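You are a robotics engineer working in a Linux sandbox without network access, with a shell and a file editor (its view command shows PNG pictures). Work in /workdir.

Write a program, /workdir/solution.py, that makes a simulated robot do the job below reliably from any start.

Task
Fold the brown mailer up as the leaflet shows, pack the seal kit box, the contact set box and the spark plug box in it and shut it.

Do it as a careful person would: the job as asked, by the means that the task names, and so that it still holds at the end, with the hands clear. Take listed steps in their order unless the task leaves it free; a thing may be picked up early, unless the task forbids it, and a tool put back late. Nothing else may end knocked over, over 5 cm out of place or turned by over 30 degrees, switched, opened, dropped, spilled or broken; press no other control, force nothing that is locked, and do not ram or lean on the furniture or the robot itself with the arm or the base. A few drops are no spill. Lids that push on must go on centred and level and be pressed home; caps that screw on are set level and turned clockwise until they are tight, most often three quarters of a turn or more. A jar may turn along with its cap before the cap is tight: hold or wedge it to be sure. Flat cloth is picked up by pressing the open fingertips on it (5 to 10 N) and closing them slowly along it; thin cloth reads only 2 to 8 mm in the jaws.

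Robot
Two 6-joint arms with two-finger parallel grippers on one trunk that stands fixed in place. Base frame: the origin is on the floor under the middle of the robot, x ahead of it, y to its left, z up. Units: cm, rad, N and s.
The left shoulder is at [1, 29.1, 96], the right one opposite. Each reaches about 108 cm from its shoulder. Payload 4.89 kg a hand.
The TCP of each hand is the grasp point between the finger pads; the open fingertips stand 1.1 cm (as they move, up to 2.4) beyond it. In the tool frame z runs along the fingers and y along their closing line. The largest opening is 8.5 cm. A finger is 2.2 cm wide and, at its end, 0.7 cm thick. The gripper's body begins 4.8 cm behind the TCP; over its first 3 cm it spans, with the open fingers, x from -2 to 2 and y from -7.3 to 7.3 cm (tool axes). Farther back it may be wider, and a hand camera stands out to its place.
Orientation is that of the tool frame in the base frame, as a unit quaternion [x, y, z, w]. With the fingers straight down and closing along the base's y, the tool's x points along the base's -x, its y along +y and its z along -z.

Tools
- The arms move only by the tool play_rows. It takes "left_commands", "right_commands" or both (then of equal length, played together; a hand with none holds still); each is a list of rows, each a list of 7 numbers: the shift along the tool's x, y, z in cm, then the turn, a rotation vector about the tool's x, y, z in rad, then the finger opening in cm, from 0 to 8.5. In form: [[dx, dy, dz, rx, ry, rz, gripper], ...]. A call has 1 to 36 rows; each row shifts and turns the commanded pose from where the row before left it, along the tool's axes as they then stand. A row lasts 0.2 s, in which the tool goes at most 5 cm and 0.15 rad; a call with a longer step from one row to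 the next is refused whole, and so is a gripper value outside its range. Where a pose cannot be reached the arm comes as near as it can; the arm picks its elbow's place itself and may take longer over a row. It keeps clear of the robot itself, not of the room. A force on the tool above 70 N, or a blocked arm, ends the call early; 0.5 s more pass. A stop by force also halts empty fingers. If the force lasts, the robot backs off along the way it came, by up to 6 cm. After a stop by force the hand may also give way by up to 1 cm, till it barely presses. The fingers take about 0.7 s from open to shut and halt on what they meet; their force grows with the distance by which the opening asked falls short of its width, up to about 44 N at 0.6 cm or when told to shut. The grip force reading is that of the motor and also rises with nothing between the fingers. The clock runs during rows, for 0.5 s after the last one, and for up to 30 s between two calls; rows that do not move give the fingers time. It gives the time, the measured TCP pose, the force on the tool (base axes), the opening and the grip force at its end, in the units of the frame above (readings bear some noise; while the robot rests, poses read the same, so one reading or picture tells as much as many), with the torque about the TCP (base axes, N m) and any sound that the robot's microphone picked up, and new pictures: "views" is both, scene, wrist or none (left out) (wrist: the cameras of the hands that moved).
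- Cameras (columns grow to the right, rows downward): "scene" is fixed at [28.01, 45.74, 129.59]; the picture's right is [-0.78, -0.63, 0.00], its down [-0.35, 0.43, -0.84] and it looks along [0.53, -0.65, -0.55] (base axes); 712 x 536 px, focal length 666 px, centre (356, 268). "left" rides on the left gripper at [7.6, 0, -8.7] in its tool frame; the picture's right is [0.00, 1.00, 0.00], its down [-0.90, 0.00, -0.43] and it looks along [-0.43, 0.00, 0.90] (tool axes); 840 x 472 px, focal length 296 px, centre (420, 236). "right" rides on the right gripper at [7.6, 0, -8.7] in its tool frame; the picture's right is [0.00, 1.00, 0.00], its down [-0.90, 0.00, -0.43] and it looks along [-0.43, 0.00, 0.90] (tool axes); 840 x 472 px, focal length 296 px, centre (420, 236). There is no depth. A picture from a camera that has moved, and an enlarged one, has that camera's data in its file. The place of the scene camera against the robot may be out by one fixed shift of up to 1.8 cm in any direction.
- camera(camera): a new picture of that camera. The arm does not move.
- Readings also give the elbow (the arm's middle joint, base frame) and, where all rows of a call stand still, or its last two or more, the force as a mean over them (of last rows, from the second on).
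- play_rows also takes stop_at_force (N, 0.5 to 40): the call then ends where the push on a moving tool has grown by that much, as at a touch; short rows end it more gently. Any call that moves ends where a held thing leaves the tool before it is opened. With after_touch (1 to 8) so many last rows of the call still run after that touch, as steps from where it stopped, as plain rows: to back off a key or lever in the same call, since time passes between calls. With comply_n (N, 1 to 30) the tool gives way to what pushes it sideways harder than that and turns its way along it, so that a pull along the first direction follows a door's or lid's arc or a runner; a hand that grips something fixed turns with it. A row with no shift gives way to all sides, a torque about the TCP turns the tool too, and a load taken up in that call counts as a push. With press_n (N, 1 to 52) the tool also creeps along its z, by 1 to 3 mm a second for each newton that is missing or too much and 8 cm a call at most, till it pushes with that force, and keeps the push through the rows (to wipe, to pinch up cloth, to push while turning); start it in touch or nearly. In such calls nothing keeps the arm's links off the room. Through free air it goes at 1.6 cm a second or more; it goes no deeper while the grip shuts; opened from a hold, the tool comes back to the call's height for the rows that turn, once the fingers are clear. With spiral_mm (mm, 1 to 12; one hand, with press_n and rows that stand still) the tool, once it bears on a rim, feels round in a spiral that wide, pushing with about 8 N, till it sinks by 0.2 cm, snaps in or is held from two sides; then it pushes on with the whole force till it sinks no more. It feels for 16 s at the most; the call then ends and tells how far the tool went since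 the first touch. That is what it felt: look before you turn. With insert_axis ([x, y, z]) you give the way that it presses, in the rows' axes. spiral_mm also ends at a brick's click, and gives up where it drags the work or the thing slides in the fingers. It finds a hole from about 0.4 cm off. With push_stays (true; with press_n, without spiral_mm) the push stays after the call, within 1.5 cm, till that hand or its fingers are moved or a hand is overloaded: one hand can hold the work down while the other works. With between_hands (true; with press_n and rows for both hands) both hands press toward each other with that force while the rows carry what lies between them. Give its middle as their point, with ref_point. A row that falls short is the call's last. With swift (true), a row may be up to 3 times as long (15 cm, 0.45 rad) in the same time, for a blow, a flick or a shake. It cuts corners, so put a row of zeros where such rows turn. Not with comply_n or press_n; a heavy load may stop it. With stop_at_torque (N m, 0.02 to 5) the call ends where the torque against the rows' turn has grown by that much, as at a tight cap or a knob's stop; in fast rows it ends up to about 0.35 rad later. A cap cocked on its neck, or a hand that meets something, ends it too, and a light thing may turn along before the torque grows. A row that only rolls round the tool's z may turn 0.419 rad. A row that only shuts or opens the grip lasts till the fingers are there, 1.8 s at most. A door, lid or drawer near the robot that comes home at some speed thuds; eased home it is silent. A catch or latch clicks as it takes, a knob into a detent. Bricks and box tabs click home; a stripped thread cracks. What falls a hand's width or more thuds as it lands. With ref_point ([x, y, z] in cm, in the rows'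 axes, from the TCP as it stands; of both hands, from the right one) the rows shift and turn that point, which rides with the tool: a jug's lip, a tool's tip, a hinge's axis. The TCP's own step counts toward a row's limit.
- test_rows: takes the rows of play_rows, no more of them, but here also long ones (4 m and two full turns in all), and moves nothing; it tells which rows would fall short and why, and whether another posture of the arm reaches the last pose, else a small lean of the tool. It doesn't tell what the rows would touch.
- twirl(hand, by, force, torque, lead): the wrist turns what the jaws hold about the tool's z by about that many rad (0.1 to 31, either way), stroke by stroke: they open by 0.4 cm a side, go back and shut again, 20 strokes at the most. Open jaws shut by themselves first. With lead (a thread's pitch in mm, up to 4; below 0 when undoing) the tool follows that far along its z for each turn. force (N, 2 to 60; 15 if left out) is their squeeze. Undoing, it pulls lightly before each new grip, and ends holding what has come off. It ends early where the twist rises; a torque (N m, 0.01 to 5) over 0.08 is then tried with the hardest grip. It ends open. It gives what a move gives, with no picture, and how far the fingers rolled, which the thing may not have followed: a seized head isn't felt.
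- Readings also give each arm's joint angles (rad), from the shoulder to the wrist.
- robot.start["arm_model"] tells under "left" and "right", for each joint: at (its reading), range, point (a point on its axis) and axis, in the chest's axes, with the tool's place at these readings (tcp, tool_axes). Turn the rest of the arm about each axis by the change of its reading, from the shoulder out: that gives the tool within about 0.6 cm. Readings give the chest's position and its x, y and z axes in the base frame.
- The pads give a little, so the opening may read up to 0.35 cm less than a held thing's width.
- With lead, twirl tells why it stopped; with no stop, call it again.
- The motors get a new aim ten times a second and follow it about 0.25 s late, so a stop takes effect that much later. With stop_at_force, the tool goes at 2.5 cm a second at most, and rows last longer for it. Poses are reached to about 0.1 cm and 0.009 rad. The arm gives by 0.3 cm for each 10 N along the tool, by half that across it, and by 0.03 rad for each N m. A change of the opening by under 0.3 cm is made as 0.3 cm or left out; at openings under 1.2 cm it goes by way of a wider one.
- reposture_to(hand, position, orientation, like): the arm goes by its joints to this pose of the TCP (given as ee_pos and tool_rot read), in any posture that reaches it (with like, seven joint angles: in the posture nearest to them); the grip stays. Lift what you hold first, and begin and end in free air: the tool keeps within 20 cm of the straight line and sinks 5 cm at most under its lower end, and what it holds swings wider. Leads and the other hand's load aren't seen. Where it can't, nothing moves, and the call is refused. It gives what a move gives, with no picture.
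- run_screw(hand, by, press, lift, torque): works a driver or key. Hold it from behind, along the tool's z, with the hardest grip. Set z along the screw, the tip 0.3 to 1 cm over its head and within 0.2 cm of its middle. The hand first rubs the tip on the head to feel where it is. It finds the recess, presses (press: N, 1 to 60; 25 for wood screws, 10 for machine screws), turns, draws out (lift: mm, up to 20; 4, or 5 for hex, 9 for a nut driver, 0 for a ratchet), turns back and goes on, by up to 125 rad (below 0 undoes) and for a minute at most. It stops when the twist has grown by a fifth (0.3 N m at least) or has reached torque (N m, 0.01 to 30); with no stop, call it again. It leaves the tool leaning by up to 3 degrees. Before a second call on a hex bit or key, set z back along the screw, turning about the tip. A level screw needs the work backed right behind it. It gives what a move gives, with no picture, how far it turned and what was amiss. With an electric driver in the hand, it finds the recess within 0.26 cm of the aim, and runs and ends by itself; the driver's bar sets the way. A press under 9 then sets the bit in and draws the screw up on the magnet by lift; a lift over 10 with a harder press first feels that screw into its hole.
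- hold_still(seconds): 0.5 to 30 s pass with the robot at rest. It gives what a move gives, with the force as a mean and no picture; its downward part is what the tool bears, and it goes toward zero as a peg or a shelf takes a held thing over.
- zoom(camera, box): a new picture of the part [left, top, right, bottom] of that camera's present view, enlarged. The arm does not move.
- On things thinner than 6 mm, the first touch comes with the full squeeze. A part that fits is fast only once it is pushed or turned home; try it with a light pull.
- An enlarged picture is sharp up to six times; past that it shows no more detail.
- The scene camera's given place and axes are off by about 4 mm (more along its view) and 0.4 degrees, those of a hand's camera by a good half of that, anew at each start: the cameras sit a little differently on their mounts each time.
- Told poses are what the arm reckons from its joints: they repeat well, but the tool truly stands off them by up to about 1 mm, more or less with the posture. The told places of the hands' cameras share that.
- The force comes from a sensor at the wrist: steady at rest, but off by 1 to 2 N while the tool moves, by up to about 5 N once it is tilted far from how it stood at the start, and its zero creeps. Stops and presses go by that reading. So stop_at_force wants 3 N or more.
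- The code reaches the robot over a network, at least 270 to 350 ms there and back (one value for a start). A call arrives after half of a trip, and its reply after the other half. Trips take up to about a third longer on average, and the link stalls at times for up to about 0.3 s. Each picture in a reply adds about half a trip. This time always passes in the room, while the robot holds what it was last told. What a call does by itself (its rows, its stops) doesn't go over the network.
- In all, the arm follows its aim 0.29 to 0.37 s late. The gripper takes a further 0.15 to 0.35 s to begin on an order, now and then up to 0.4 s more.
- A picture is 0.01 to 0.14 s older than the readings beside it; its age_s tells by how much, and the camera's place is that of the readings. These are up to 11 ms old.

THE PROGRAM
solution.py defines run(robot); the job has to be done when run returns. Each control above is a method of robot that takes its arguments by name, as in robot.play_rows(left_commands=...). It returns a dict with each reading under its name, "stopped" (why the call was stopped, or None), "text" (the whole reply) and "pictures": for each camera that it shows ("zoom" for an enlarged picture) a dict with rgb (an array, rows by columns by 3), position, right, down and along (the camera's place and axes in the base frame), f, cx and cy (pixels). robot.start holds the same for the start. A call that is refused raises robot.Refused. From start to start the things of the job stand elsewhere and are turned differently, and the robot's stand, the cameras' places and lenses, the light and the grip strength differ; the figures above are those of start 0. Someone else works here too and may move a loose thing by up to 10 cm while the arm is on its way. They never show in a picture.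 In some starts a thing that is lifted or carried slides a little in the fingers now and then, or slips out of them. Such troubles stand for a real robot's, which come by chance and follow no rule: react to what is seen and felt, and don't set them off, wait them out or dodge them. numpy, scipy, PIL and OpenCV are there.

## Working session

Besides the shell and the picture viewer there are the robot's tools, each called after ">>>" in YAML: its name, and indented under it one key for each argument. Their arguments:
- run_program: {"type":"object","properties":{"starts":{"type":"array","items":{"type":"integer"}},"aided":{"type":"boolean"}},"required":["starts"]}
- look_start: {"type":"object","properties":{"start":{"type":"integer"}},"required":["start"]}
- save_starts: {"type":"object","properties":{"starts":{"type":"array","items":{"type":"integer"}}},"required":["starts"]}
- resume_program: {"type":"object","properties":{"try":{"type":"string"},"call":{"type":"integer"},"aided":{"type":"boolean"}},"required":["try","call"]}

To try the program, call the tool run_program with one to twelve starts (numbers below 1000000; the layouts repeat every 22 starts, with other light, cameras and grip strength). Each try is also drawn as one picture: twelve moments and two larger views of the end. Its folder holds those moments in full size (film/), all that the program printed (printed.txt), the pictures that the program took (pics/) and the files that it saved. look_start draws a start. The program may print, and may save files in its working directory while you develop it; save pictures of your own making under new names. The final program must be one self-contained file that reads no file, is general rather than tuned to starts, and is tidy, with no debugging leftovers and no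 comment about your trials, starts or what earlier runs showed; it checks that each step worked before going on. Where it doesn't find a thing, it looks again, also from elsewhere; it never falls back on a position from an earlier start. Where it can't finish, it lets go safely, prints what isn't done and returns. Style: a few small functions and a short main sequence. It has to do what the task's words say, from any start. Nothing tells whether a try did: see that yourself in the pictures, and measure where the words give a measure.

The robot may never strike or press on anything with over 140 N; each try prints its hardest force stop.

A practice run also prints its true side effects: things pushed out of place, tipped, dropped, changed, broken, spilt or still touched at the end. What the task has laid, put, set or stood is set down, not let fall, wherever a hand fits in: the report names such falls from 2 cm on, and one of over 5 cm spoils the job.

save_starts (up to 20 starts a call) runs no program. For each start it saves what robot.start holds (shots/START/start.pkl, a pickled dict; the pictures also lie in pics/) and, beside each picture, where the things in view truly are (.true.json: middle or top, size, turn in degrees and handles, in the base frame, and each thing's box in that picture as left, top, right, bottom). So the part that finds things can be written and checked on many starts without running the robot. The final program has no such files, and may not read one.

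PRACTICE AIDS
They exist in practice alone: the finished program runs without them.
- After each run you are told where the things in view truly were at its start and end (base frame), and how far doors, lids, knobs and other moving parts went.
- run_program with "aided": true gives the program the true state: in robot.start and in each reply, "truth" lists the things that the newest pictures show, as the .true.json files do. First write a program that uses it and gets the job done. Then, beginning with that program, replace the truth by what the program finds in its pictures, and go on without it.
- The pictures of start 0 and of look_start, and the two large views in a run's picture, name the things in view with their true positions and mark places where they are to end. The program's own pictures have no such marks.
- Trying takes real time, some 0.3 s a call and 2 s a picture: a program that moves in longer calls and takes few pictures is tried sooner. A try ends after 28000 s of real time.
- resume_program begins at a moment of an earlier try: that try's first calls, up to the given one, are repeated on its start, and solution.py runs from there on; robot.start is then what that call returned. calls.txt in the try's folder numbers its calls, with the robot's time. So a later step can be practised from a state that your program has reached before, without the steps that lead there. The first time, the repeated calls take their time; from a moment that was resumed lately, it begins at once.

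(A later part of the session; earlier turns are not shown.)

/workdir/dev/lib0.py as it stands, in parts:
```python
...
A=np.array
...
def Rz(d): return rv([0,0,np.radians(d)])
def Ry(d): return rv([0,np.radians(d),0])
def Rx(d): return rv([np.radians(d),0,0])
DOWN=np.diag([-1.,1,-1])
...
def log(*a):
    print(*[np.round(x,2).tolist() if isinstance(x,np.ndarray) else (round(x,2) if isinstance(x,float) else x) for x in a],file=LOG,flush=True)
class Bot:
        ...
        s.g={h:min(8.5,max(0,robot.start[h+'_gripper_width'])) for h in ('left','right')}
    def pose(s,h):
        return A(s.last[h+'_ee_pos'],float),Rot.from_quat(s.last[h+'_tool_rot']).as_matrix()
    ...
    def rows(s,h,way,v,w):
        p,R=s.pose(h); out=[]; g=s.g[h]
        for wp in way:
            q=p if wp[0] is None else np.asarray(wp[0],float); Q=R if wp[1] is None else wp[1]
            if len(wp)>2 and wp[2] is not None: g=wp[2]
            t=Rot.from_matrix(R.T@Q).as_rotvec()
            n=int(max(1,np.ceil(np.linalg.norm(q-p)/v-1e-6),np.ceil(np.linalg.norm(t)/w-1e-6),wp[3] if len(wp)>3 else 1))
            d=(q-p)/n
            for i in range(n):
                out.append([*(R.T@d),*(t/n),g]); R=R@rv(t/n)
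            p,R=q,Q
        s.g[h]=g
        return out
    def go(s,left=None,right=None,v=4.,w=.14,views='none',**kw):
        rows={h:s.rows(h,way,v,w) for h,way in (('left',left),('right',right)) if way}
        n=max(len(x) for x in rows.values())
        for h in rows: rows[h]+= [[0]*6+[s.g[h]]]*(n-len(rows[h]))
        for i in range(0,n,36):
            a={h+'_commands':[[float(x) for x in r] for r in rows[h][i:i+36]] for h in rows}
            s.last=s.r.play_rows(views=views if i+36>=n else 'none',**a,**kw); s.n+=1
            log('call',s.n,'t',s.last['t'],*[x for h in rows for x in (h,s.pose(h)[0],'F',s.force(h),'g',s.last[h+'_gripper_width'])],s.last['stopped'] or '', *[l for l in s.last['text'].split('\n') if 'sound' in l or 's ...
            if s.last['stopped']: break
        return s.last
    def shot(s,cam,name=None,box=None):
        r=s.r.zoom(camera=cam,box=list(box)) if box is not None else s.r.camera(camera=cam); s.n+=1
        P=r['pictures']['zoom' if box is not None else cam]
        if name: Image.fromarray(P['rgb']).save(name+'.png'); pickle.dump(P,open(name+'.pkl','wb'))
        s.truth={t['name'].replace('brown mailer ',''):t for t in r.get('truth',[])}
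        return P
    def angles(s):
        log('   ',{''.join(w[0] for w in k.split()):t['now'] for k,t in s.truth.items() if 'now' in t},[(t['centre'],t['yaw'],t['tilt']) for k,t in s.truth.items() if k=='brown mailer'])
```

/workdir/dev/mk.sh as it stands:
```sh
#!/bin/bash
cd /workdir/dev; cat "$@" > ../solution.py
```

View /tmp/m.png

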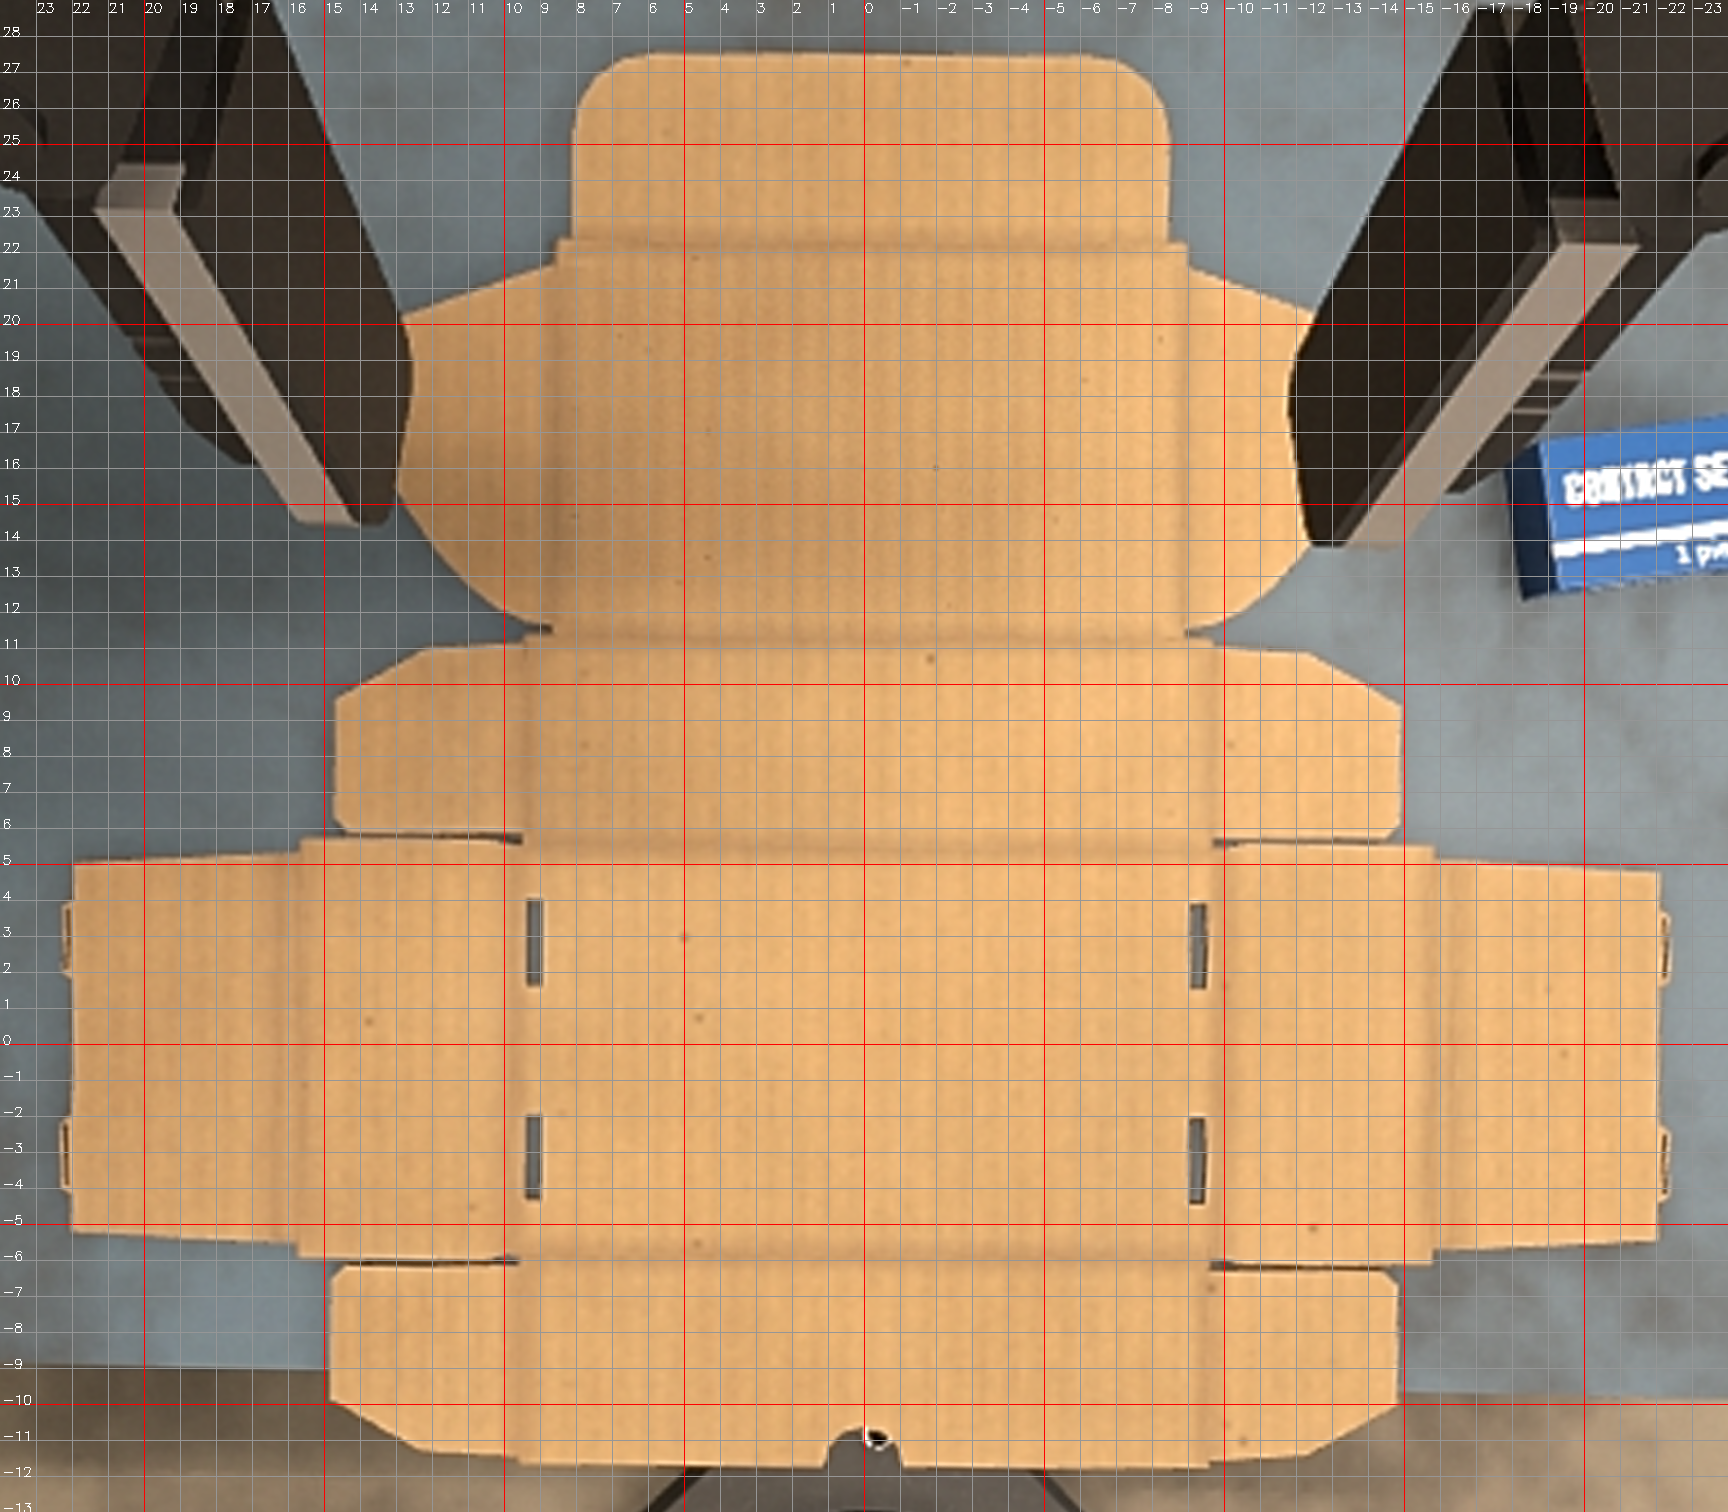

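```bash
cd /workdir/dev; cat >> lib0.py <<'E'
    def look(s,name=None,cam='scene',box=None):
        s.shot(cam,name,box); s.angles()
def at(point,R,off=(0,0,2.4)):
    return np.asarray(point,float)-R@A(off,float)
def boxof(P,c,r):
    d=A(c,float)-P['position']; z=d@P['along']; x=d@P['right']/z*P['f']+P['cx']; y=d@P['down']/z*P['f']+P['cy']; k=r/z*P['f']
    H,W=P['rgb'].shape[:2]
    return [int(max(0,x-k*1.33)),int(max(0,y-k)),int(min(W,x+k*1.33)),int(min(H,y+k))]
E
cat > e2.py <<'E'
def run(robot):
    b=Bot(robot)
    c=A([66.4,4.2,74.]); Y=Rz(1)
    B=lambda u,v,z: c+Y@A([u,v,z],float)
    zb=boxof(robot.start['pictures']['scene'],B(0,3,3),20)
    RR=Y@Rx(35)@DOWN
    b.go(right=[(at(B(2,-5,6),RR),RR,0),(at(B(2,-5,1.5),RR),RR,0)],left=[([50,25,95],DOWN,0)])
    b.go(right=[(at(B(2,-5,0),RR),RR,0)],v=.3,stop_at_force=8)
    log(b.last['text'])
    b.go(right=[(None,None,0,3)])
    b.go(right=[(None,None,0,3)])
    RL=Y@Ry(-40)@Rx(-20)@DOWN
    b.go(left=[(at(B(-14,5,6),RL),RL,0),(at(B(-14,5,-2),RL),RL,0),(at(B(-11,5,-1.5),RL),RL,0)])
    b.look('a',box=zb)
    b.go(left=[(at(B(-10.8,5,1),RL),RL,0),(at(B(-9.5,5,1.5),RL),RL,0)],v=.5)
    b.look('b',box=zb)
    b.go(left=[(at(B(-14,5,1.5),RL),RL,0)],v=2)
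    b.look(None,box=zb)
    b.go(left=[(at(B(-11.2,5,.8),RL),RL,0),(at(B(-9.5,5,1.5),RL),RL,0),(at(B(-7,5,3),RL),RL,0)],v=.7)
    b.look('c',box=zb)
    b.go(left=[(at(B(-14,5,3),RL),RL,0)],v=2)
    b.look('d',box=zb)
    b.r.hold_still(seconds=10)
    b.look(None,box=zb)
    b.go(left=[(at(B(-11.2,5,1),RL),RL,0),(at(B(-9.5,5,1.5),RL),RL,0),(at(B(-7,5,3),RL),RL,0),(at(B(-3.5,5,4),RL),RL,0)],v=.7)
    b.look('e',box=zb)
    b.go(left=[(at(B(-14,5,4),RL),RL,0)],v=2)
    b.look('f',box=zb)
    b.r.hold_still(seconds=10)
    b.look(None,box=zb)
E
./mk.sh lib0.py e2.py
cat > mont.py <<'E'
import sys,glob,os
from PIL import Image, ImageDraw
d=sorted(glob.glob('/workdir/runs/*'))[-1]
a=sys.argv[1:]
if a and os.path.isdir('/workdir/runs/'+a[0]): d='/workdir/runs/'+a.pop(0)
w=int(os.environ.get('W',560)); C=int(os.environ.get('C',3))
names=a or sorted(os.path.basename(f)[:-4] for f in glob.glob(d+'/*.png') if 'film' not in f)
ims=[Image.open(f'{d}/{n}.png').convert('RGB') for n in names]
ims=[i.resize((w,int(i.height*w/i.width)),Image.LANCZOS) for i in ims]
h=max(i.height for i in ims); C=min(C,len(ims))
W=Image.new('RGB',(w*C,h*((len(ims)+C-1)//C)))
for k,i in enumerate(ims):
    ImageDraw.Draw(i).text((4,4),names[k],fill=(255,255,0)); W.paste(i,((k%C)*w,(k//C)*h))
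W.save('/tmp/m.png'); print(d)
E
```

```text
(no output)
```

>>> run_program:
  starts: [23]
  aided: true

```text
start 23: the program ran to its end; ended at 58 s after 22 calls; force stops 0; side effects: pk box is still touched; picture: runs/005_start23/film.png
truly, at the start (base frame, cm): brown mailer middle [66.4, 4.2, 74.1], turned -89.0 degrees; seal kit box middle [85.7, -33.1, 74.9], turned 91.0 degrees; brown mailer inside top [66.8, 4.2, 74.3], turned -89.0 degrees; contact set box middle [81.7, -16.3, 74.9], turned -81.0 degrees; spark plug box middle [91.9, 34.4, 75.1], turned -142.0 degrees; brown mailer left inner wall middle [66.1, 23.4, 74.1], turned to 0.0 degrees (shut 90.0, open 0.0); brown mailer left wall top middle [66.1, 20.2, 74.1], turned to 0.0 degrees (shut 90.0, open 0.0); brown mailer left outer wall middle [66.2, 17.0, 74.1], turned to -0.0 degrees (shut 90.0, open 0.0); brown mailer left back ear middle [74.6, 16.3, 74.1], turned to 0.0 degrees (shut 90.0, open 0.0); brown mailer left front ear middle [57.8, 16.1, 74.1], turned to -0.0 degrees (shut 90.0, open 0.0); brown mailer right inner wall middle [66.7, -14.9, 74.1], turned to 0.0 degrees (shut 90.0, open 0.0); brown mailer right front ear middle [58.1, -7.9, 74.1], turned to -0.0 degrees (shut 90.0, open 0.0); brown mailer left lid wing middle [83.2, 15.3, 74.1], turned to 0.0 degrees (shut 90.0, open 0.0); brown mailer right wall top middle [66.6, -11.8, 74.1], turned to 0.0 degrees (shut 90.0, open 0.0); brown mailer right outer wall middle [66.6, -8.5, 74.1], turned to -0.0 degrees (shut 90.0, open 0.0); brown mailer back wall middle [74.9, 4.4, 74.1], turned to -0.0 degrees (shut 90.0, open 0.0)
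truly, at the end (base frame, cm): brown mailer middle [67.0, 4.3, 74.1], turned -92.0 degrees; seal kit box middle [85.7, -33.1, 74.9], turned 91.0 degrees; brown mailer inside top [67.4, 4.3, 74.3], turned -92.0 degrees; contact set box middle [81.7, -16.3, 74.9], turned -81.0 degrees; spark plug box middle [91.9, 34.4, 75.1], turned -142.0 degrees; brown mailer right outer wall middle [66.5, -8.4, 74.2], turned to 0.7 degrees (shut 90.0, open 0.0); brown mailer right back ear middle [75.0, -8.0, 74.2], turned to 0.6 degrees (shut 90.0, open 0.0); brown mailer back wall middle [75.6, 4.0, 74.1], turned to -0.0 degrees (shut 90.0, open 0.0); brown mailer right wall top middle [66.4, -11.7, 74.2], turned to -0.0 degrees (shut 90.0, open 0.0); brown mailer front wall middle [58.5, 4.6, 74.3], turned to 2.6 degrees (shut 90.0, open 0.0); brown mailer right front ear middle [58.2, -7.3, 74.3], turned to -0.0 degrees (shut 90.0, open 0.0); brown mailer left front ear middle [59.1, 16.6, 74.3], turned to -0.0 degrees (shut 90.0, open 0.0); brown mailer right inner wall middle [66.3, -14.8, 74.3], turned to -0.0 degrees (shut 90.0, open 0.0); brown mailer right lid wing middle [83.6, -7.2, 74.2], turned to 0.6 degrees (shut 90.0, open 0.0); brown mailer lid middle [84.0, 3.6, 74.2], turned to 0.0 degrees (shut 90.0, open 0.0); brown mailer left outer wall middle [67.5, 17.1, 74.1], turned to -0.0 degrees (shut 90.0, open 0.0)
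truly, parts that move: brown mailer left inner wall turns from 90 (shut) to 0 (open) degrees: 0 at the start, 0 to 0 on the way, 0 at the end; brown mailer left wall top turns from 90 (shut) to 0 (open) degrees: 0 at the start, 0 to 0 on the way, 0 at the end; brown mailer left outer wall turns from 90 (shut) to 0 (open) degrees: -0 at the start, -0 to -0 on the way, -0 at the end; brown mailer left back ear turns from 90 (shut) to 0 (open) degrees: 0 at the start, 0 to 0 on the way, 0 at the end; brown mailer left front ear turns from 90 (shut) to 0 (open) degrees: -0 at the start, -0 to -0 on the way, -0 at the end; brown mailer right inner wall turns from 90 (shut) to 0 (open) degrees: 0 at the start, 0 to 0 on the way, -0 at the end; brown mailer right front ear turns from 90 (shut) to 0 (open) degrees: -0 at the start, -0 to -0 on the way, -0 at the end; brown mailer left lid wing turns from 90 (shut) to 0 (open) degrees: 0 at the start, 0 to 0 on the way, 0 at the end
```

```bash
cd /workdir/dev; cat $(python3 mont.py)/log.txt | cut -c1-330
```

```text
call 1 t 3.3 left [50.06, 25.03, 95.0] F [0.7, 0.1, -0.5] g 0.0 right [68.53, -2.09, 77.5] F [1.3, 0.2, -0.3] g 0.0 
call 2 t 5.7 right [68.51, -2.14, 76.51] F [1.1, -0.2, 1.5] g 0.0 stopped in row 6 (right hand): the force on the tool changed by as much as was asked; the commanded pose now lies on the row's line, as far along as the tool got
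t: 5.7
left_ee_pos: [50.06, 25.02, 95.0]
left_tool_rot: [0.0, 1.0, 0.0, 0.001]
left_wrist_force: [0.9, 0.1, -0.5]
left_moment: [-0.03, 0.12, 0.0]
left_gripper_width: 0.0
left_gripper_force: 17.6
left_joint angles: [0.08, 0.026, 0.0, 2.059, 2.087, 1.571, 0.08]
left_elbow: [7.09, 41.21, 138.5]
right_ee_pos: [68.51, -2.14, 76.51]
right_tool_rot: [-0.01, 0.953, 0.302, -0.001]
right_wrist_force: [1.1, -0.2, 1.5]
right_moment: [0.06, 0.12, 0.13]
right_gripper_width: 0.0
right_gripper_force: 17.5
right_joint angles: [0.194, 0.824, 0.0, 1.613, 2.562, 0.967, 0.213]
right_elbow: [36.49, -35.3, 124.9]
right joints allow a turn about the tool's z of: [2.793, -3.142]
chest position: [0.01, 0.01, 96.01]
chest axes: [[1.0, 0.0, 0.0], [0.0, 1.0, 0.0], [0.0, 0.0, 1.0]]
stopped in row 6 (right hand): the force on the tool changed by as much as was asked; the commanded pose now lies on the row's line, as far along as the tool got
call 3 t 7.3 right [68.51, -2.14, 76.51] F [1.1, -0.1, 1.8] g 0.0 
call 4 t 8.9 right [68.5, -2.14, 76.51] F [1.4, -0.1, 1.8] g 0.0 
call 5 t 11.8 left [53.79, 9.84, 74.2] F [-4.2, -0.3, 2.8] g 0.0 
    {'fw': 1.5, 'row': 0.0, 'lfe': -0.0, 'rbe': 0.0, 'bw': 0.2, 'rwt': 0.0, 'rfe': 0.0, 'riw': -0.0, 'low': 0.0, 'rlw': 0.0, 'l': 0.0} [([66.7, 4.2, 74.2], -90.0, 0)]
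call 7 t 15.5 left [55.21, 9.82, 77.2] F [-9.9, 2.4, 2.7] g 0.0 
    {'fw': 16.5, 'row': 1.6, 'lfe': -0.0, 'rbe': 0.6, 'bw': 5.9, 'rwt': -0.0, 'rfe': 0.0, 'riw': -0.0, 'low': -0.0, 'rlw': 0.6, 'l': 0.1} [([67.2, 4.4, 74.8], -93.0, 6)]
call 9 t 17.9 left [51.02, 9.68, 77.23] F [-1.7, -1.2, 1.3] g 0.0 
    {'row': 0.7, 'rbe': 0.6, 'fw': 2.7, 'bw': 0.0, 'rwt': -0.0, 'lfe': -0.0, 'rfe': -0.0, 'riw': -0.0, 'rlw': 0.6, 'l': 0.0, 'low': 0.0} [([67.0, 4.3, 74.1], -92.0, 0)]
call 11 t 21.9 left [57.87, 9.84, 78.75] F [-3.5, -1.0, 2.0] g 0.0 
    {'fw': 2.7, 'row': 0.7, 'lfe': -0.0, 'rbe': 0.6, 'bw': 0.0, 'rwt': -0.0, 'rfe': -0.0, 'low': 0.0, 'riw': -0.0, 'lwt': 0.0, 'rlw': 0.6} [([67.0, 4.3, 74.1], -92.0, 0)]
call 13 t 24.7 left [50.88, 9.78, 78.76] F [-2.8, -0.5, 1.6] g 0.0 
    {'row': 0.7, 'rbe': 0.6, 'bw': 0.0, 'rwt': -0.0, 'fw': 2.7, 'lfe': -0.0, 'rfe': -0.0, 'riw': -0.0, 'rlw': 0.6, 'l': 0.0, 'low': 0.0} [([67.0, 4.3, 74.1], -92.0, 0)]
    {'row': 0.7, 'rbe': 0.6, 'bw': 0.0, 'rwt': -0.0, 'fw': 2.7, 'lfe': -0.0, 'rfe': -0.0, 'riw': -0.0, 'rlw': 0.6, 'l': 0.0, 'low': 0.0} [([67.0, 4.3, 74.1], -92.0, 0)]
call 16 t 41.8 left [61.31, 9.88, 79.67] F [-2.4, -0.9, 1.9] g 0.0 
    {'row': 0.7, 'fw': 2.6, 'lfe': -0.0, 'rbe': 0.6, 'bw': 0.0, 'rwt': -0.0, 'low': 0.0, 'rfe': -0.0, 'riw': -0.0, 'lwt': 0.0, 'liw': 0.0} [([67.0, 4.3, 74.1], -92.0, 0)]
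call 18 t 45.0 left [50.88, 9.72, 79.73] F [-2.5, -1.6, 2.1] g 0.0 
    {'row': 0.7, 'rbe': 0.6, 'bw': 0.0, 'rwt': -0.0, 'fw': 2.6, 'rfe': -0.0, 'lfe': -0.0, 'riw': -0.0, 'rlw': 0.6, 'l': 0.0, 'low': 0.0} [([67.0, 4.3, 74.1], -92.0, 0)]
    {'row': 0.7, 'rbe': 0.6, 'bw': -0.0, 'rwt': -0.0, 'fw': 2.6, 'rfe': -0.0, 'lfe': -0.0, 'riw': -0.0, 'rlw': 0.6, 'l': 0.0, 'low': -0.0} [([67.0, 4.3, 74.1], -92.0, 0)]
```

View /tmp/m.png

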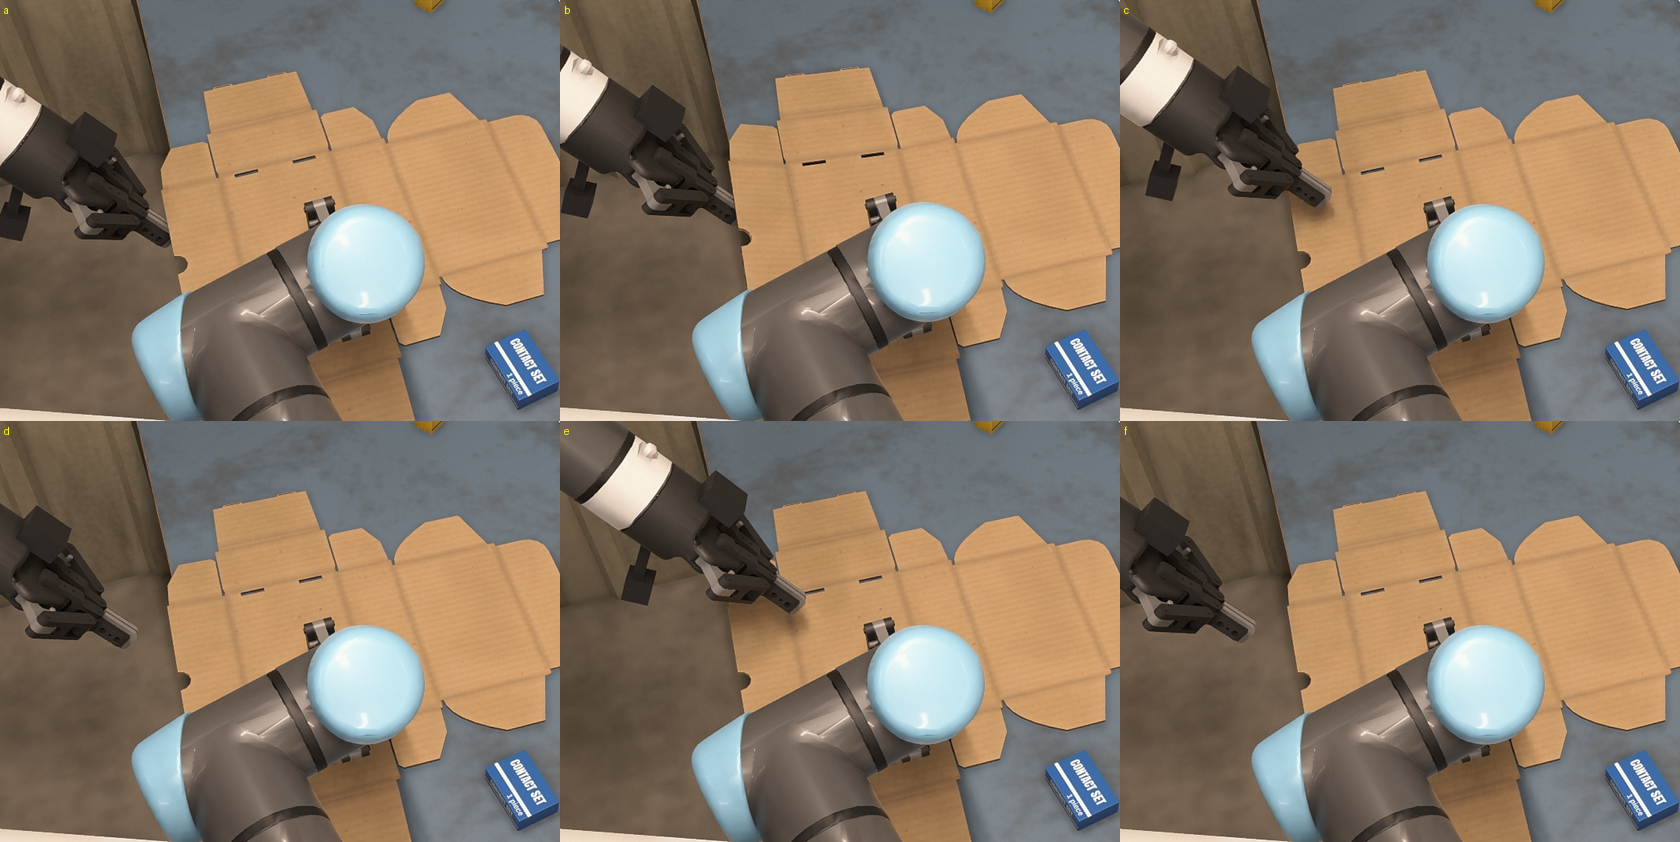

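```bash
cd /workdir/dev; python3 - <<'E'
s=open('lib0.py').read()
s=s.replace("""    def pose(s,h):""","""        s.cmd={h:s.pose(h) for h in ('left','right')}
    def sync(s,*hs):
        for h in hs or ('left','right'): s.cmd[h]=s.pose(h)
    def pose(s,h):""")
s=s.replace("p,R=s.pose(h); out=[]","p,R=s.cmd[h]; out=[]")
s=s.replace("        s.g[h]=g\n","        s.g[h]=g; s.cmd[h]=(p,R)\n")
s=s.replace("            if s.last['stopped']: break\n","            if s.last['stopped']:\n                s.sync(*rows); break\n")
s=s.replace("s.last['stopped'] or ''","(s.last['stopped'] or '')[:60]")
open('lib0.py','w').write(s)
E
cat > e2.py <<'E'
def run(robot):
    b=Bot(robot)
    c=A([66.4,4.2,74.]); Y=Rz(1)
    B=lambda u,v,z: c+Y@A([u,v,z],float)
    zb=boxof(robot.start['pictures']['scene'],B(0,3,3),20)
    RR=Y@Rx(30)@Ry(15)@DOWN
    b.go(right=[(at(B(1,-5,6),RR),RR,0),(at(B(1,-5,1.5),RR),RR,0)],left=[([50,25,95],DOWN,0)])
    b.go(right=[(at(B(1,-5,0),RR),RR,0)],v=.3)
    b.go(right=[(None,None,0,3)])
    b.go(right=[(None,None,0,3)])
    RL=Y@Ry(-50)@Rx(-20)@DOWN
    def arc(a0,a1,r,off):
        out=[]
        for a in np.radians(np.linspace(a0,a1,max(2,int(abs(a1-a0)/10)+1))):
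            out.append((at(B(-5.65-r*np.cos(a)-off*np.sin(a),6,.15+r*np.sin(a)-off*np.cos(a)),RL,(-1.1,0,2.4)),RL,0))
        return out
    b.go(left=[(at(B(-15,6,6),RL),RL,0),(at(B(-15,6,-2),RL),RL,0),(at(B(-11.3,6,-1.5),RL),RL,0)])
    b.look('a',box=zb)
    b.go(left=arc(0,45,5.2,.3),v=.7)
    b.look('b',box=zb)
    b.go(left=arc(45,0,5.2,.3),v=.7)
    b.look(None,box=zb)
    b.go(left=arc(0,90,5.0,.3),v=.7)
    b.look('c',box=zb)
    b.go(left=arc(90,0,5.2,.3),v=.7)
    b.look('d',box=zb)
    b.r.hold_still(seconds=10)
    b.look(None,box=zb)
    b.go(left=arc(0,135,5.0,.3),v=.7)
    b.look('e',box=zb)
    b.go(left=arc(135,0,5.2,.3),v=.7)
    b.look('f',box=zb)
    b.r.hold_still(seconds=10)
    b.look(None,box=zb)
E
./mk.sh lib0.py e2.py
```

```text
(no output)
```

>>> run_program:
  starts: [23]
  aided: true

```text
start 23: the program ran to its end; ended at 69 s after 22 calls; force stops 0; side effects: pk box is still touched; picture: runs/006_start23/film.png
truly, at the start (base frame, cm): brown mailer middle [66.4, 4.2, 74.1], turned -89.0 degrees; seal kit box middle [85.7, -33.1, 74.9], turned 91.0 degrees; brown mailer inside top [66.8, 4.2, 74.3], turned -89.0 degrees; contact set box middle [81.7, -16.3, 74.9], turned -81.0 degrees; spark plug box middle [91.9, 34.4, 75.1], turned -142.0 degrees; brown mailer left inner wall middle [66.1, 23.4, 74.1], turned to 0.0 degrees (shut 90.0, open 0.0); brown mailer left wall top middle [66.1, 20.2, 74.1], turned to 0.0 degrees (shut 90.0, open 0.0); brown mailer left outer wall middle [66.2, 17.0, 74.1], turned to -0.0 degrees (shut 90.0, open 0.0); brown mailer left back ear middle [74.6, 16.3, 74.1], turned to 0.0 degrees (shut 90.0, open 0.0); brown mailer left front ear middle [57.8, 16.1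, 74.1], turned to -0.0 degrees (shut 90.0, open 0.0); brown mailer right inner wall middle [66.7, -14.9, 74.1], turned to 0.0 degrees (shut 90.0, open 0.0); brown mailer right front ear middle [58.1, -7.9, 74.1], turned to -0.0 degrees (shut 90.0, open 0.0); brown mailer left lid wing middle [83.2, 15.3, 74.1], turned to 0.0 degrees (shut 90.0, open 0.0); brown mailer right wall top middle [66.6, -11.8, 74.1], turned to 0.0 degrees (shut 90.0, open 0.0); brown mailer right outer wall middle [66.6, -8.5, 74.1], turned to -0.0 degrees (shut 90.0, open 0.0); brown mailer back wall middle [74.9, 4.4, 74.1], turned to -0.0 degrees (shut 90.0, open 0.0)
truly, at the end (base frame, cm): brown mailer middle [66.8, 4.4, 74.1], turned -92.0 degrees; seal kit box middle [85.7, -33.1, 74.9], turned 91.0 degrees; brown mailer inside top [67.2, 4.4, 74.3], turned -92.0 degrees; contact set box middle [81.7, -16.3, 74.9], turned -81.0 degrees; spark plug box middle [91.9, 34.4, 75.1], turned -142.0 degrees; brown mailer right outer wall middle [66.5, -8.3, 74.2], turned to 0.6 degrees (shut 90.0, open 0.0); brown mailer right back ear middle [74.9, -7.8, 74.2], turned to 0.0 degrees (shut 90.0, open 0.0); brown mailer back wall middle [75.4, 4.2, 74.2], turned to 0.0 degrees (shut 90.0, open 0.0); brown mailer left front ear middle [60.5, 16.6, 76.7], turned to -0.0 degrees (shut 90.0, open 0.0); brown mailer front wall middle [60.1, 4.6, 76.8], turned to 67.2 degrees (shut 90.0, open 0.0); brown mailer right wall top middle [66.4, -11.6, 74.2], turned to -0.0 degrees (shut 90.0, open 0.0); brown mailer right front ear middle [59.8, -7.4, 76.7], turned to -0.0 degrees (shut 90.0, open 0.0); brown mailer right inner wall middle [66.3, -14.7, 74.2], turned to -0.0 degrees (shut 90.0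, open 0.0); brown mailer left outer wall middle [67.2, 17.2, 74.2], turned to 0.0 degrees (shut 90.0, open 0.0); brown mailer right lid wing middle [83.5, -6.9, 74.2], turned to 0.0 degrees (shut 90.0, open 0.0); brown mailer lid middle [83.8, 3.9, 74.2], turned to -0.0 degrees (shut 90.0, open 0.0)
truly, parts that move: brown mailer left inner wall turns from 90 (shut) to 0 (open) degrees: 0 at the start, 0 to 0 on the way, -0 at the end; brown mailer left wall top turns from 90 (shut) to 0 (open) degrees: 0 at the start, 0 to 0 on the way, -0 at the end; brown mailer left outer wall turns from 90 (shut) to 0 (open) degrees: -0 at the start, -0 to -0 on the way, 0 at the end; brown mailer left back ear turns from 90 (shut) to 0 (open) degrees: 0 at the start, 0 to 0 on the way, 0 at the end; brown mailer left front ear turns from 90 (shut) to 0 (open) degrees: -0 at the start, -0 to -0 on the way, -0 at the end; brown mailer right inner wall turns from 90 (shut) to 0 (open) degrees: 0 at the start, 0 to 0 on the way, -0 at the end; brown mailer right front ear turns from 90 (shut) to 0 (open) degrees: -0 at the start, -0 to -0 on the way, -0 at the end; brown mailer left lid wing turns from 90 (shut) to 0 (open) degrees: 0 at the start, 0 to 0 on the way, 0 at the end
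```

```bash
cd /workdir/dev; cat $(python3 mont.py)/log.txt | cut -c1-330
```

```text
call 1 t 3.3 left [50.05, 25.01, 95.03] F [1.0, 0.1, -0.5] g 0.0 right [68.15, -1.89, 77.53] F [0.9, 0.2, -0.4] g 0.0 
call 2 t 5.4 right [68.15, -1.93, 76.6] F [-4.0, -0.9, 13.1] g 0.0 
call 3 t 7.1 right [68.15, -1.93, 76.6] F [-3.9, -0.8, 13.2] g 0.0 
call 4 t 8.8 right [68.15, -1.93, 76.6] F [-3.7, -0.6, 13.4] g 0.0 
call 5 t 11.8 left [53.19, 10.78, 73.97] F [-4.4, -1.7, 2.7] g 0.0 
    {'lfe': 0.0, 'row': 0.0, 'fw': 0.7, 'rbe': 0.0, 'bw': 0.0, 'rwt': -0.0, 'rfe': 0.0, 'riw': -0.0, 'low': 0.0, 'lwt': -0.0, 'rlw': 0.0} [([66.4, 4.2, 74.1], -89.0, 0)]
call 7 t 15.6 left [54.18, 10.79, 78.18] F [-6.6, 1.8, -1.0] g 0.0 
    {'row': 0.8, 'lfe': 0.0, 'fw': 30.8, 'rbe': 0.0, 'bw': 3.7, 'rwt': -0.0, 'rfe': 0.0, 'riw': -0.0, 'low': 0.0, 'lwt': -0.0, 'rlw': 0.0} [([66.6, 4.3, 74.5], -90.0, 4)]
call 9 t 19.3 left [53.02, 10.78, 74.49] F [-2.6, -1.3, 2.3] g 0.0 
    {'row': 0.8, 'lfe': 0.0, 'fw': 13.3, 'rbe': 0.0, 'bw': 0.0, 'rwt': -0.0, 'rfe': 0.0, 'riw': -0.0, 'low': 0.0, 'rlw': 0.0, 'lwt': -0.0} [([66.5, 4.3, 74.1], -90.0, 0)]
call 11 t 24.7 left [57.8, 10.93, 79.79] F [-7.3, -0.1, -0.2] g 0.0 
    {'lfe': 0.0, 'row': 0.7, 'fw': 79.0, 'rbe': 0.0, 'bw': 0.4, 'rfe': -0.0, 'rwt': -0.0, 'low': 0.0, 'riw': -0.0, 'lwt': -0.0, 'rlw': 0.0} [([66.8, 4.4, 74.2], -92.0, 0)]
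call 13 t 30.3 left [53.03, 10.83, 74.58] F [-2.5, -1.5, 2.5] g 0.0 
    {'row': 0.7, 'lfe': 0.0, 'fw': 40.5, 'rbe': 0.0, 'bw': 0.0, 'rwt': -0.0, 'rfe': -0.0, 'riw': -0.0, 'low': 0.0, 'rlw': 0.0, 'l': -0.0} [([66.8, 4.4, 74.1], -92.0, 0)]
    {'row': 0.7, 'lfe': 0.0, 'fw': 40.5, 'rbe': 0.0, 'bw': 0.0, 'rwt': -0.0, 'rfe': -0.0, 'riw': -0.0, 'low': 0.0, 'rlw': 0.0, 'l': -0.0} [([66.8, 4.4, 74.1], -92.0, 0)]
call 16 t 49.2 left [61.46, 10.94, 78.77] F [-5.5, -2.0, 5.9] g 0.0 
    {'lfe': -0.0, 'fw': 125.4, 'row': 0.7, 'rfe': -0.0, 'rbe': 0.0, 'bw': 0.0, 'low': 0.0, 'rwt': -0.0, 'lwt': -0.0, 'riw': -0.0, 'liw': -0.0} [([66.8, 4.4, 74.1], -92.0, 0)]
call 18 t 56.5 left [53.0, 10.82, 74.51] F [-2.8, -1.4, 1.4] g 0.0 
    {'row': 0.6, 'rbe': 0.0, 'bw': 0.0, 'lfe': -0.0, 'fw': 67.2, 'rwt': -0.0, 'rfe': -0.0, 'riw': -0.0, 'low': 0.0, 'rlw': 0.0, 'l': -0.0} [([66.8, 4.4, 74.1], -92.0, 0)]
    {'row': 0.6, 'rbe': 0.0, 'bw': 0.0, 'lfe': -0.0, 'fw': 67.2, 'rwt': -0.0, 'rfe': -0.0, 'riw': -0.0, 'low': 0.0, 'rlw': 0.0, 'l': -0.0} [([66.8, 4.4, 74.1], -92.0, 0)]
```

View /tmp/m.png

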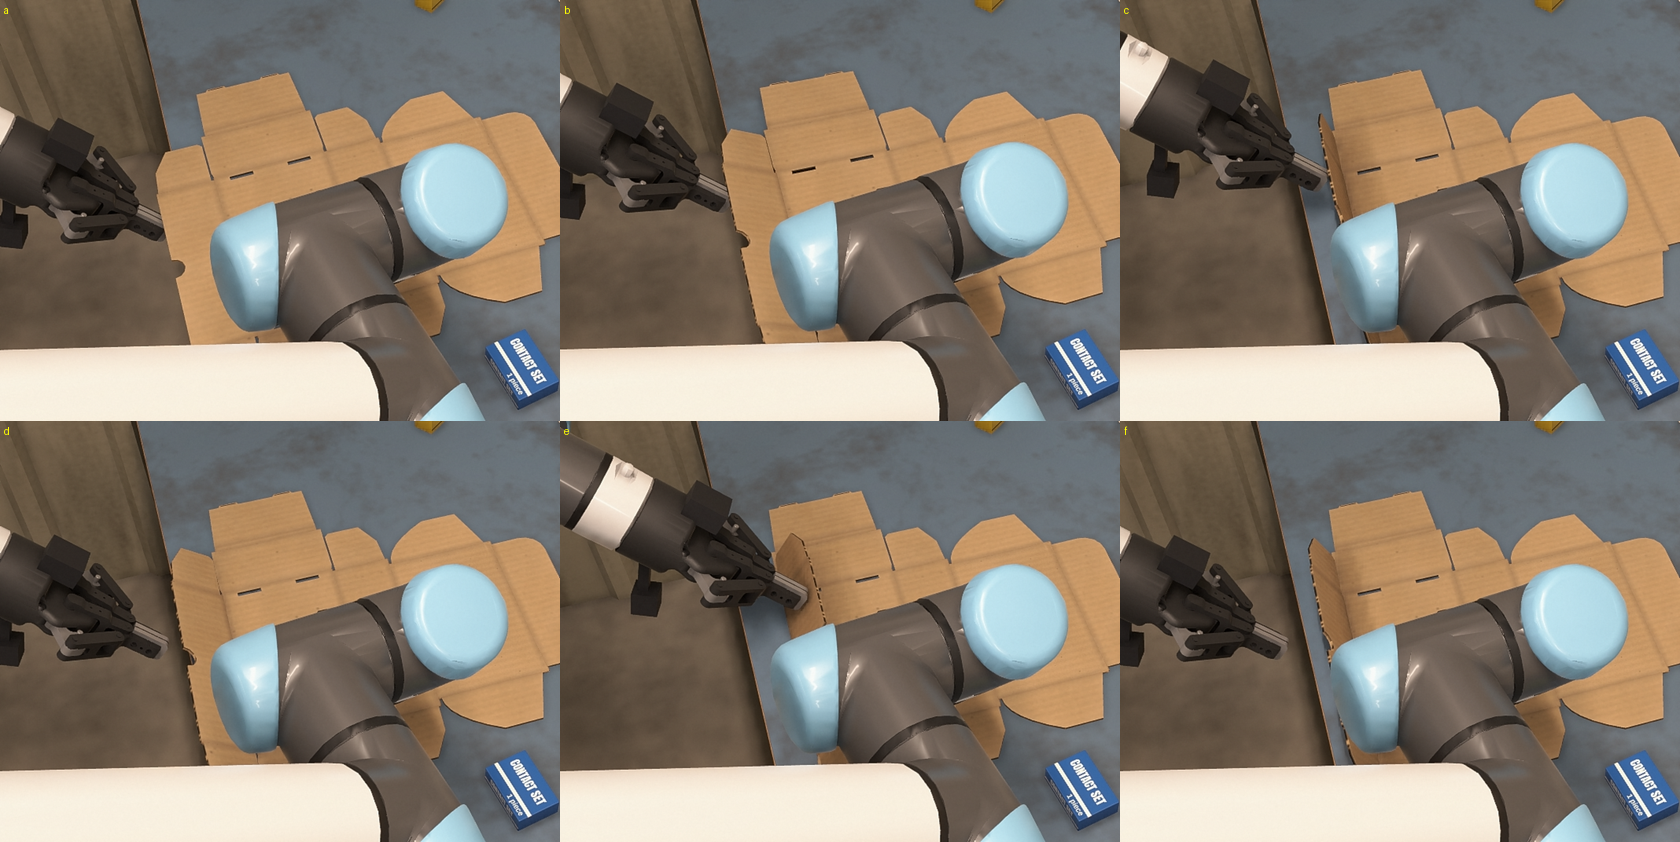

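```bash
cd /workdir/dev
cat >> lib0.py <<'E'
PIV={'front wall':(-5.65,0),'back wall':(5.65,0),'left outer wall':(0,9.85),'right outer wall':(0,-9.85)}
class Box:
    def __init__(s,b):
        s.b=b; b.truth={t['name'].replace('brown mailer ',''):t for t in b.r.start['truth']}; s.update()
    def update(s):
        T=s.b.truth; m=T['brown mailer']; s.c=A([*m['centre'][:2],74.]); s.yaw=m['yaw']+90
        s.Y=Rz(s.yaw)
    def __call__(s,u,v,z): return s.c+s.Y@A([u,v,z],float)
    def loc(s,p): return s.Y.T@(p-s.c)
    def tip(s,h,off=(0,0,2.4)):
        p,R=s.b.pose(h); return s.loc(p+R@A(off))
    def wp(s,pt,R,off=(0,0,2.4),g=0,n=1):
        R=s.Y@R; return (at(s(*pt),R,off),R,g,n)
E
cat > e3.py <<'E'
def run(robot):
    b=Bot(robot); B=Box(b)
    zb=boxof(robot.start['pictures']['scene'],B(4,3,3),24)
    RR=Rx(35)@Ry(-10)@DOWN
    def hold(u,v):
        b.go(right=[B.wp((u,v,5),RR),B.wp((u,v,1.5),RR),B.wp((u,v,-.25),RR,n=5)])
    def unhold(u,v): b.go(right=[B.wp((u,v,5),RR)])
    def lift(edge,d,R,off,L,over):
        e=A(edge,float); d=A(d,float); up=A([0,0,1.])
        b.go(left=[B.wp(e-d*1.2+up*8,R,off),B.wp(e-d*1.2+up*.7,R,off)])
        b.go(left=[B.wp(e-d*1.2-up*.5,R,off)],v=.2,stop_at_force=4)
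        z=B.tip('left',off)[2]; log('table',z)
        b.go(left=[B.wp(e-d*1.2+up*(z+.05),R,off,n=2)])
        b.go(left=[B.wp(e+d*over+up*(z+.05),R,off)],v=.25)
        log(B.tip('left',off))
        for a in (5,10,20,35):
            a=np.radians(a)
            b.go(left=[B.wp(e+d*(over+L*(1-np.cos(a)))+up*(z+.05+L*np.sin(a)),R,off)],v=.4)
            b.look(None,box=(0,0,20,20))
        b.look('a%d'%b.n,box=zb)
        b.go(left=[B.wp(e-d*2+up*10,R,off)])
        b.look(None,box=zb)
    hold(0,3)
    lift((0,21.95,0),(0,-1,0),Rx(-3)@Rz(90)@DOWN,(1.1,0,2.4),12.1,.15)
    unhold(0,3); hold(-2,-3)
    lift((-11.4,3,0),(1,0,0),Ry(-3)@Rx(-15)@DOWN,(-1.1,.75,2.4),5.75,.3)
    unhold(-2,-3); hold(2,0)
    b.go(left=[B.wp((0,25,20),DOWN)])
    lift((27.6,0,0),(-1,0,0),Ry(0)@Rx(-10)@DOWN,(1.1,.75,2.4),22,.15)
E
./mk.sh lib0.py e3.py
```

```text
(no output)
```

>>> run_program:
  starts: [16]
  aided: true

```text
start 16: the program ran to its end; ended at 81 s after 51 calls; force stops 0; side effects: pk box is still touched; picture: runs/007_start16/film.png
truly, at the start (base frame, cm): brown mailer middle [55.6, 2.8, 74.1], turned -87.0 degrees; seal kit box middle [83.4, -14.2, 74.9], turned -84.0 degrees; brown mailer inside top [56.0, 2.8, 74.3], turned -87.0 degrees; contact set box middle [72.5, -30.7, 74.9], turned 163.0 degrees; spark plug box middle [76.1, 22.4, 75.1], turned -86.0 degrees; brown mailer right inner wall middle [56.6, -16.3, 74.1], turned to 0.0 degrees (shut 90.0, open 0.0); brown mailer left outer wall middle [55.0, 15.5, 74.1], turned to -0.0 degrees (shut 90.0, open 0.0); brown mailer left wall top middle [54.8, 18.8, 74.1], turned to 0.0 degrees (shut 90.0, open 0.0); brown mailer left inner wall middle [54.6, 22.0, 74.1], turned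 to 0.0 degrees (shut 90.0, open 0.0); brown mailer right wall top middle [56.5, -13.2, 74.1], turned to 0.0 degrees (shut 90.0, open 0.0); brown mailer left front ear middle [46.6, 14.3, 74.1], turned to -0.0 degrees (shut 90.0, open 0.0); brown mailer left back ear middle [63.4, 15.2, 74.1], turned to 0.0 degrees (shut 90.0, open 0.0); brown mailer right outer wall middle [56.3, -9.9, 74.1], turned to -0.0 degrees (shut 90.0, open 0.0); brown mailer right back ear middle [64.7, -8.7, 74.1], turned to 0.0 degrees (shut 90.0, open 0.0); brown mailer right front ear middle [47.9, -9.6, 74.1], turned to -0.0 degrees (shut 90.0, open 0.0); brown mailer front wall middle [47.1, 2.4, 74.1], turned to 0.0 degrees (shut 90.0, open 0.0)
truly, at the end (base frame, cm): brown mailer middle [55.4, 2.7, 74.2], turned -88.0 degrees; seal kit box middle [83.4, -14.2, 74.9], turned -84.0 degrees; brown mailer inside top [55.8, 2.7, 74.3], turned -88.0 degrees; contact set box middle [72.5, -30.7, 74.9], turned 163.0 degrees; spark plug box middle [76.1, 22.4, 75.1], turned -86.0 degrees; brown mailer back wall middle [64.0, 3.1, 74.1], turned to -0.0 degrees (shut 90.0, open 0.0); brown mailer front wall middle [46.9, 2.3, 74.2], turned to 0.3 degrees (shut 90.0, open 0.0); brown mailer right outer wall middle [56.0, -10.0, 74.2], turned to 0.0 degrees (shut 90.0, open 0.0); brown mailer right back ear middle [64.3, -8.9, 74.2], turned to 0.0 degrees (shut 90.0, open 0.0); brown mailer tuck flap middle [80.4, 3.8, 74.3], turned to -0.0 degrees (shut 90.0, open 0.0); brown mailer left outer wall middle [54.9, 15.4, 74.2], turned to 0.1 degrees (shut 90.0, open 0.0); brown mailer right front ear middle [47.5, -9.6, 74.2], turned to 0.0 degrees (shut 90.0, open 0.0); brown mailer left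 back ear middle [63.3, 15.0, 74.2], turned to 0.0 degrees (shut 90.0, open 0.0); brown mailer right wall top middle [56.1, -13.3, 74.2], turned to -0.0 degrees (shut 90.0, open 0.0); brown mailer lid middle [72.3, 3.4, 74.2], turned to 0.6 degrees (shut 90.0, open 0.0); brown mailer left front ear middle [46.5, 14.3, 74.2], turned to 0.0 degrees (shut 90.0, open 0.0)
truly, parts that move: brown mailer right inner wall turns from 90 (shut) to 0 (open) degrees: 0 at the start, 0 to 0 on the way, -0 at the end; brown mailer left outer wall turns from 90 (shut) to 0 (open) degrees: -0 at the start, -0 to 2.8 on the way, 0.1 at the end; brown mailer left wall top turns from 90 (shut) to 0 (open) degrees: 0 at the start, 0 to 2 on the way, 1 at the end; brown mailer left inner wall turns from 90 (shut) to 0 (open) degrees: 0 at the start, 0 to 1.7 on the way, 1.2 at the end; brown mailer right wall top turns from 90 (shut) to 0 (open) degrees: 0 at the start, 0 to 0 on the way, -0 at the end; brown mailer left front ear turns from 90 (shut) to 0 (open) degrees: -0 at the start, -0 to -0 on the way, 0 at the end; brown mailer left back ear turns from 90 (shut) to 0 (open) degrees: 0 at the start, 0 to 0 on the way, 0 at the end; brown mailer right outer wall turns from 90 (shut) to 0 (open) degrees: -0 at the start, -0 to -0 on the way, 0 at the end
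```

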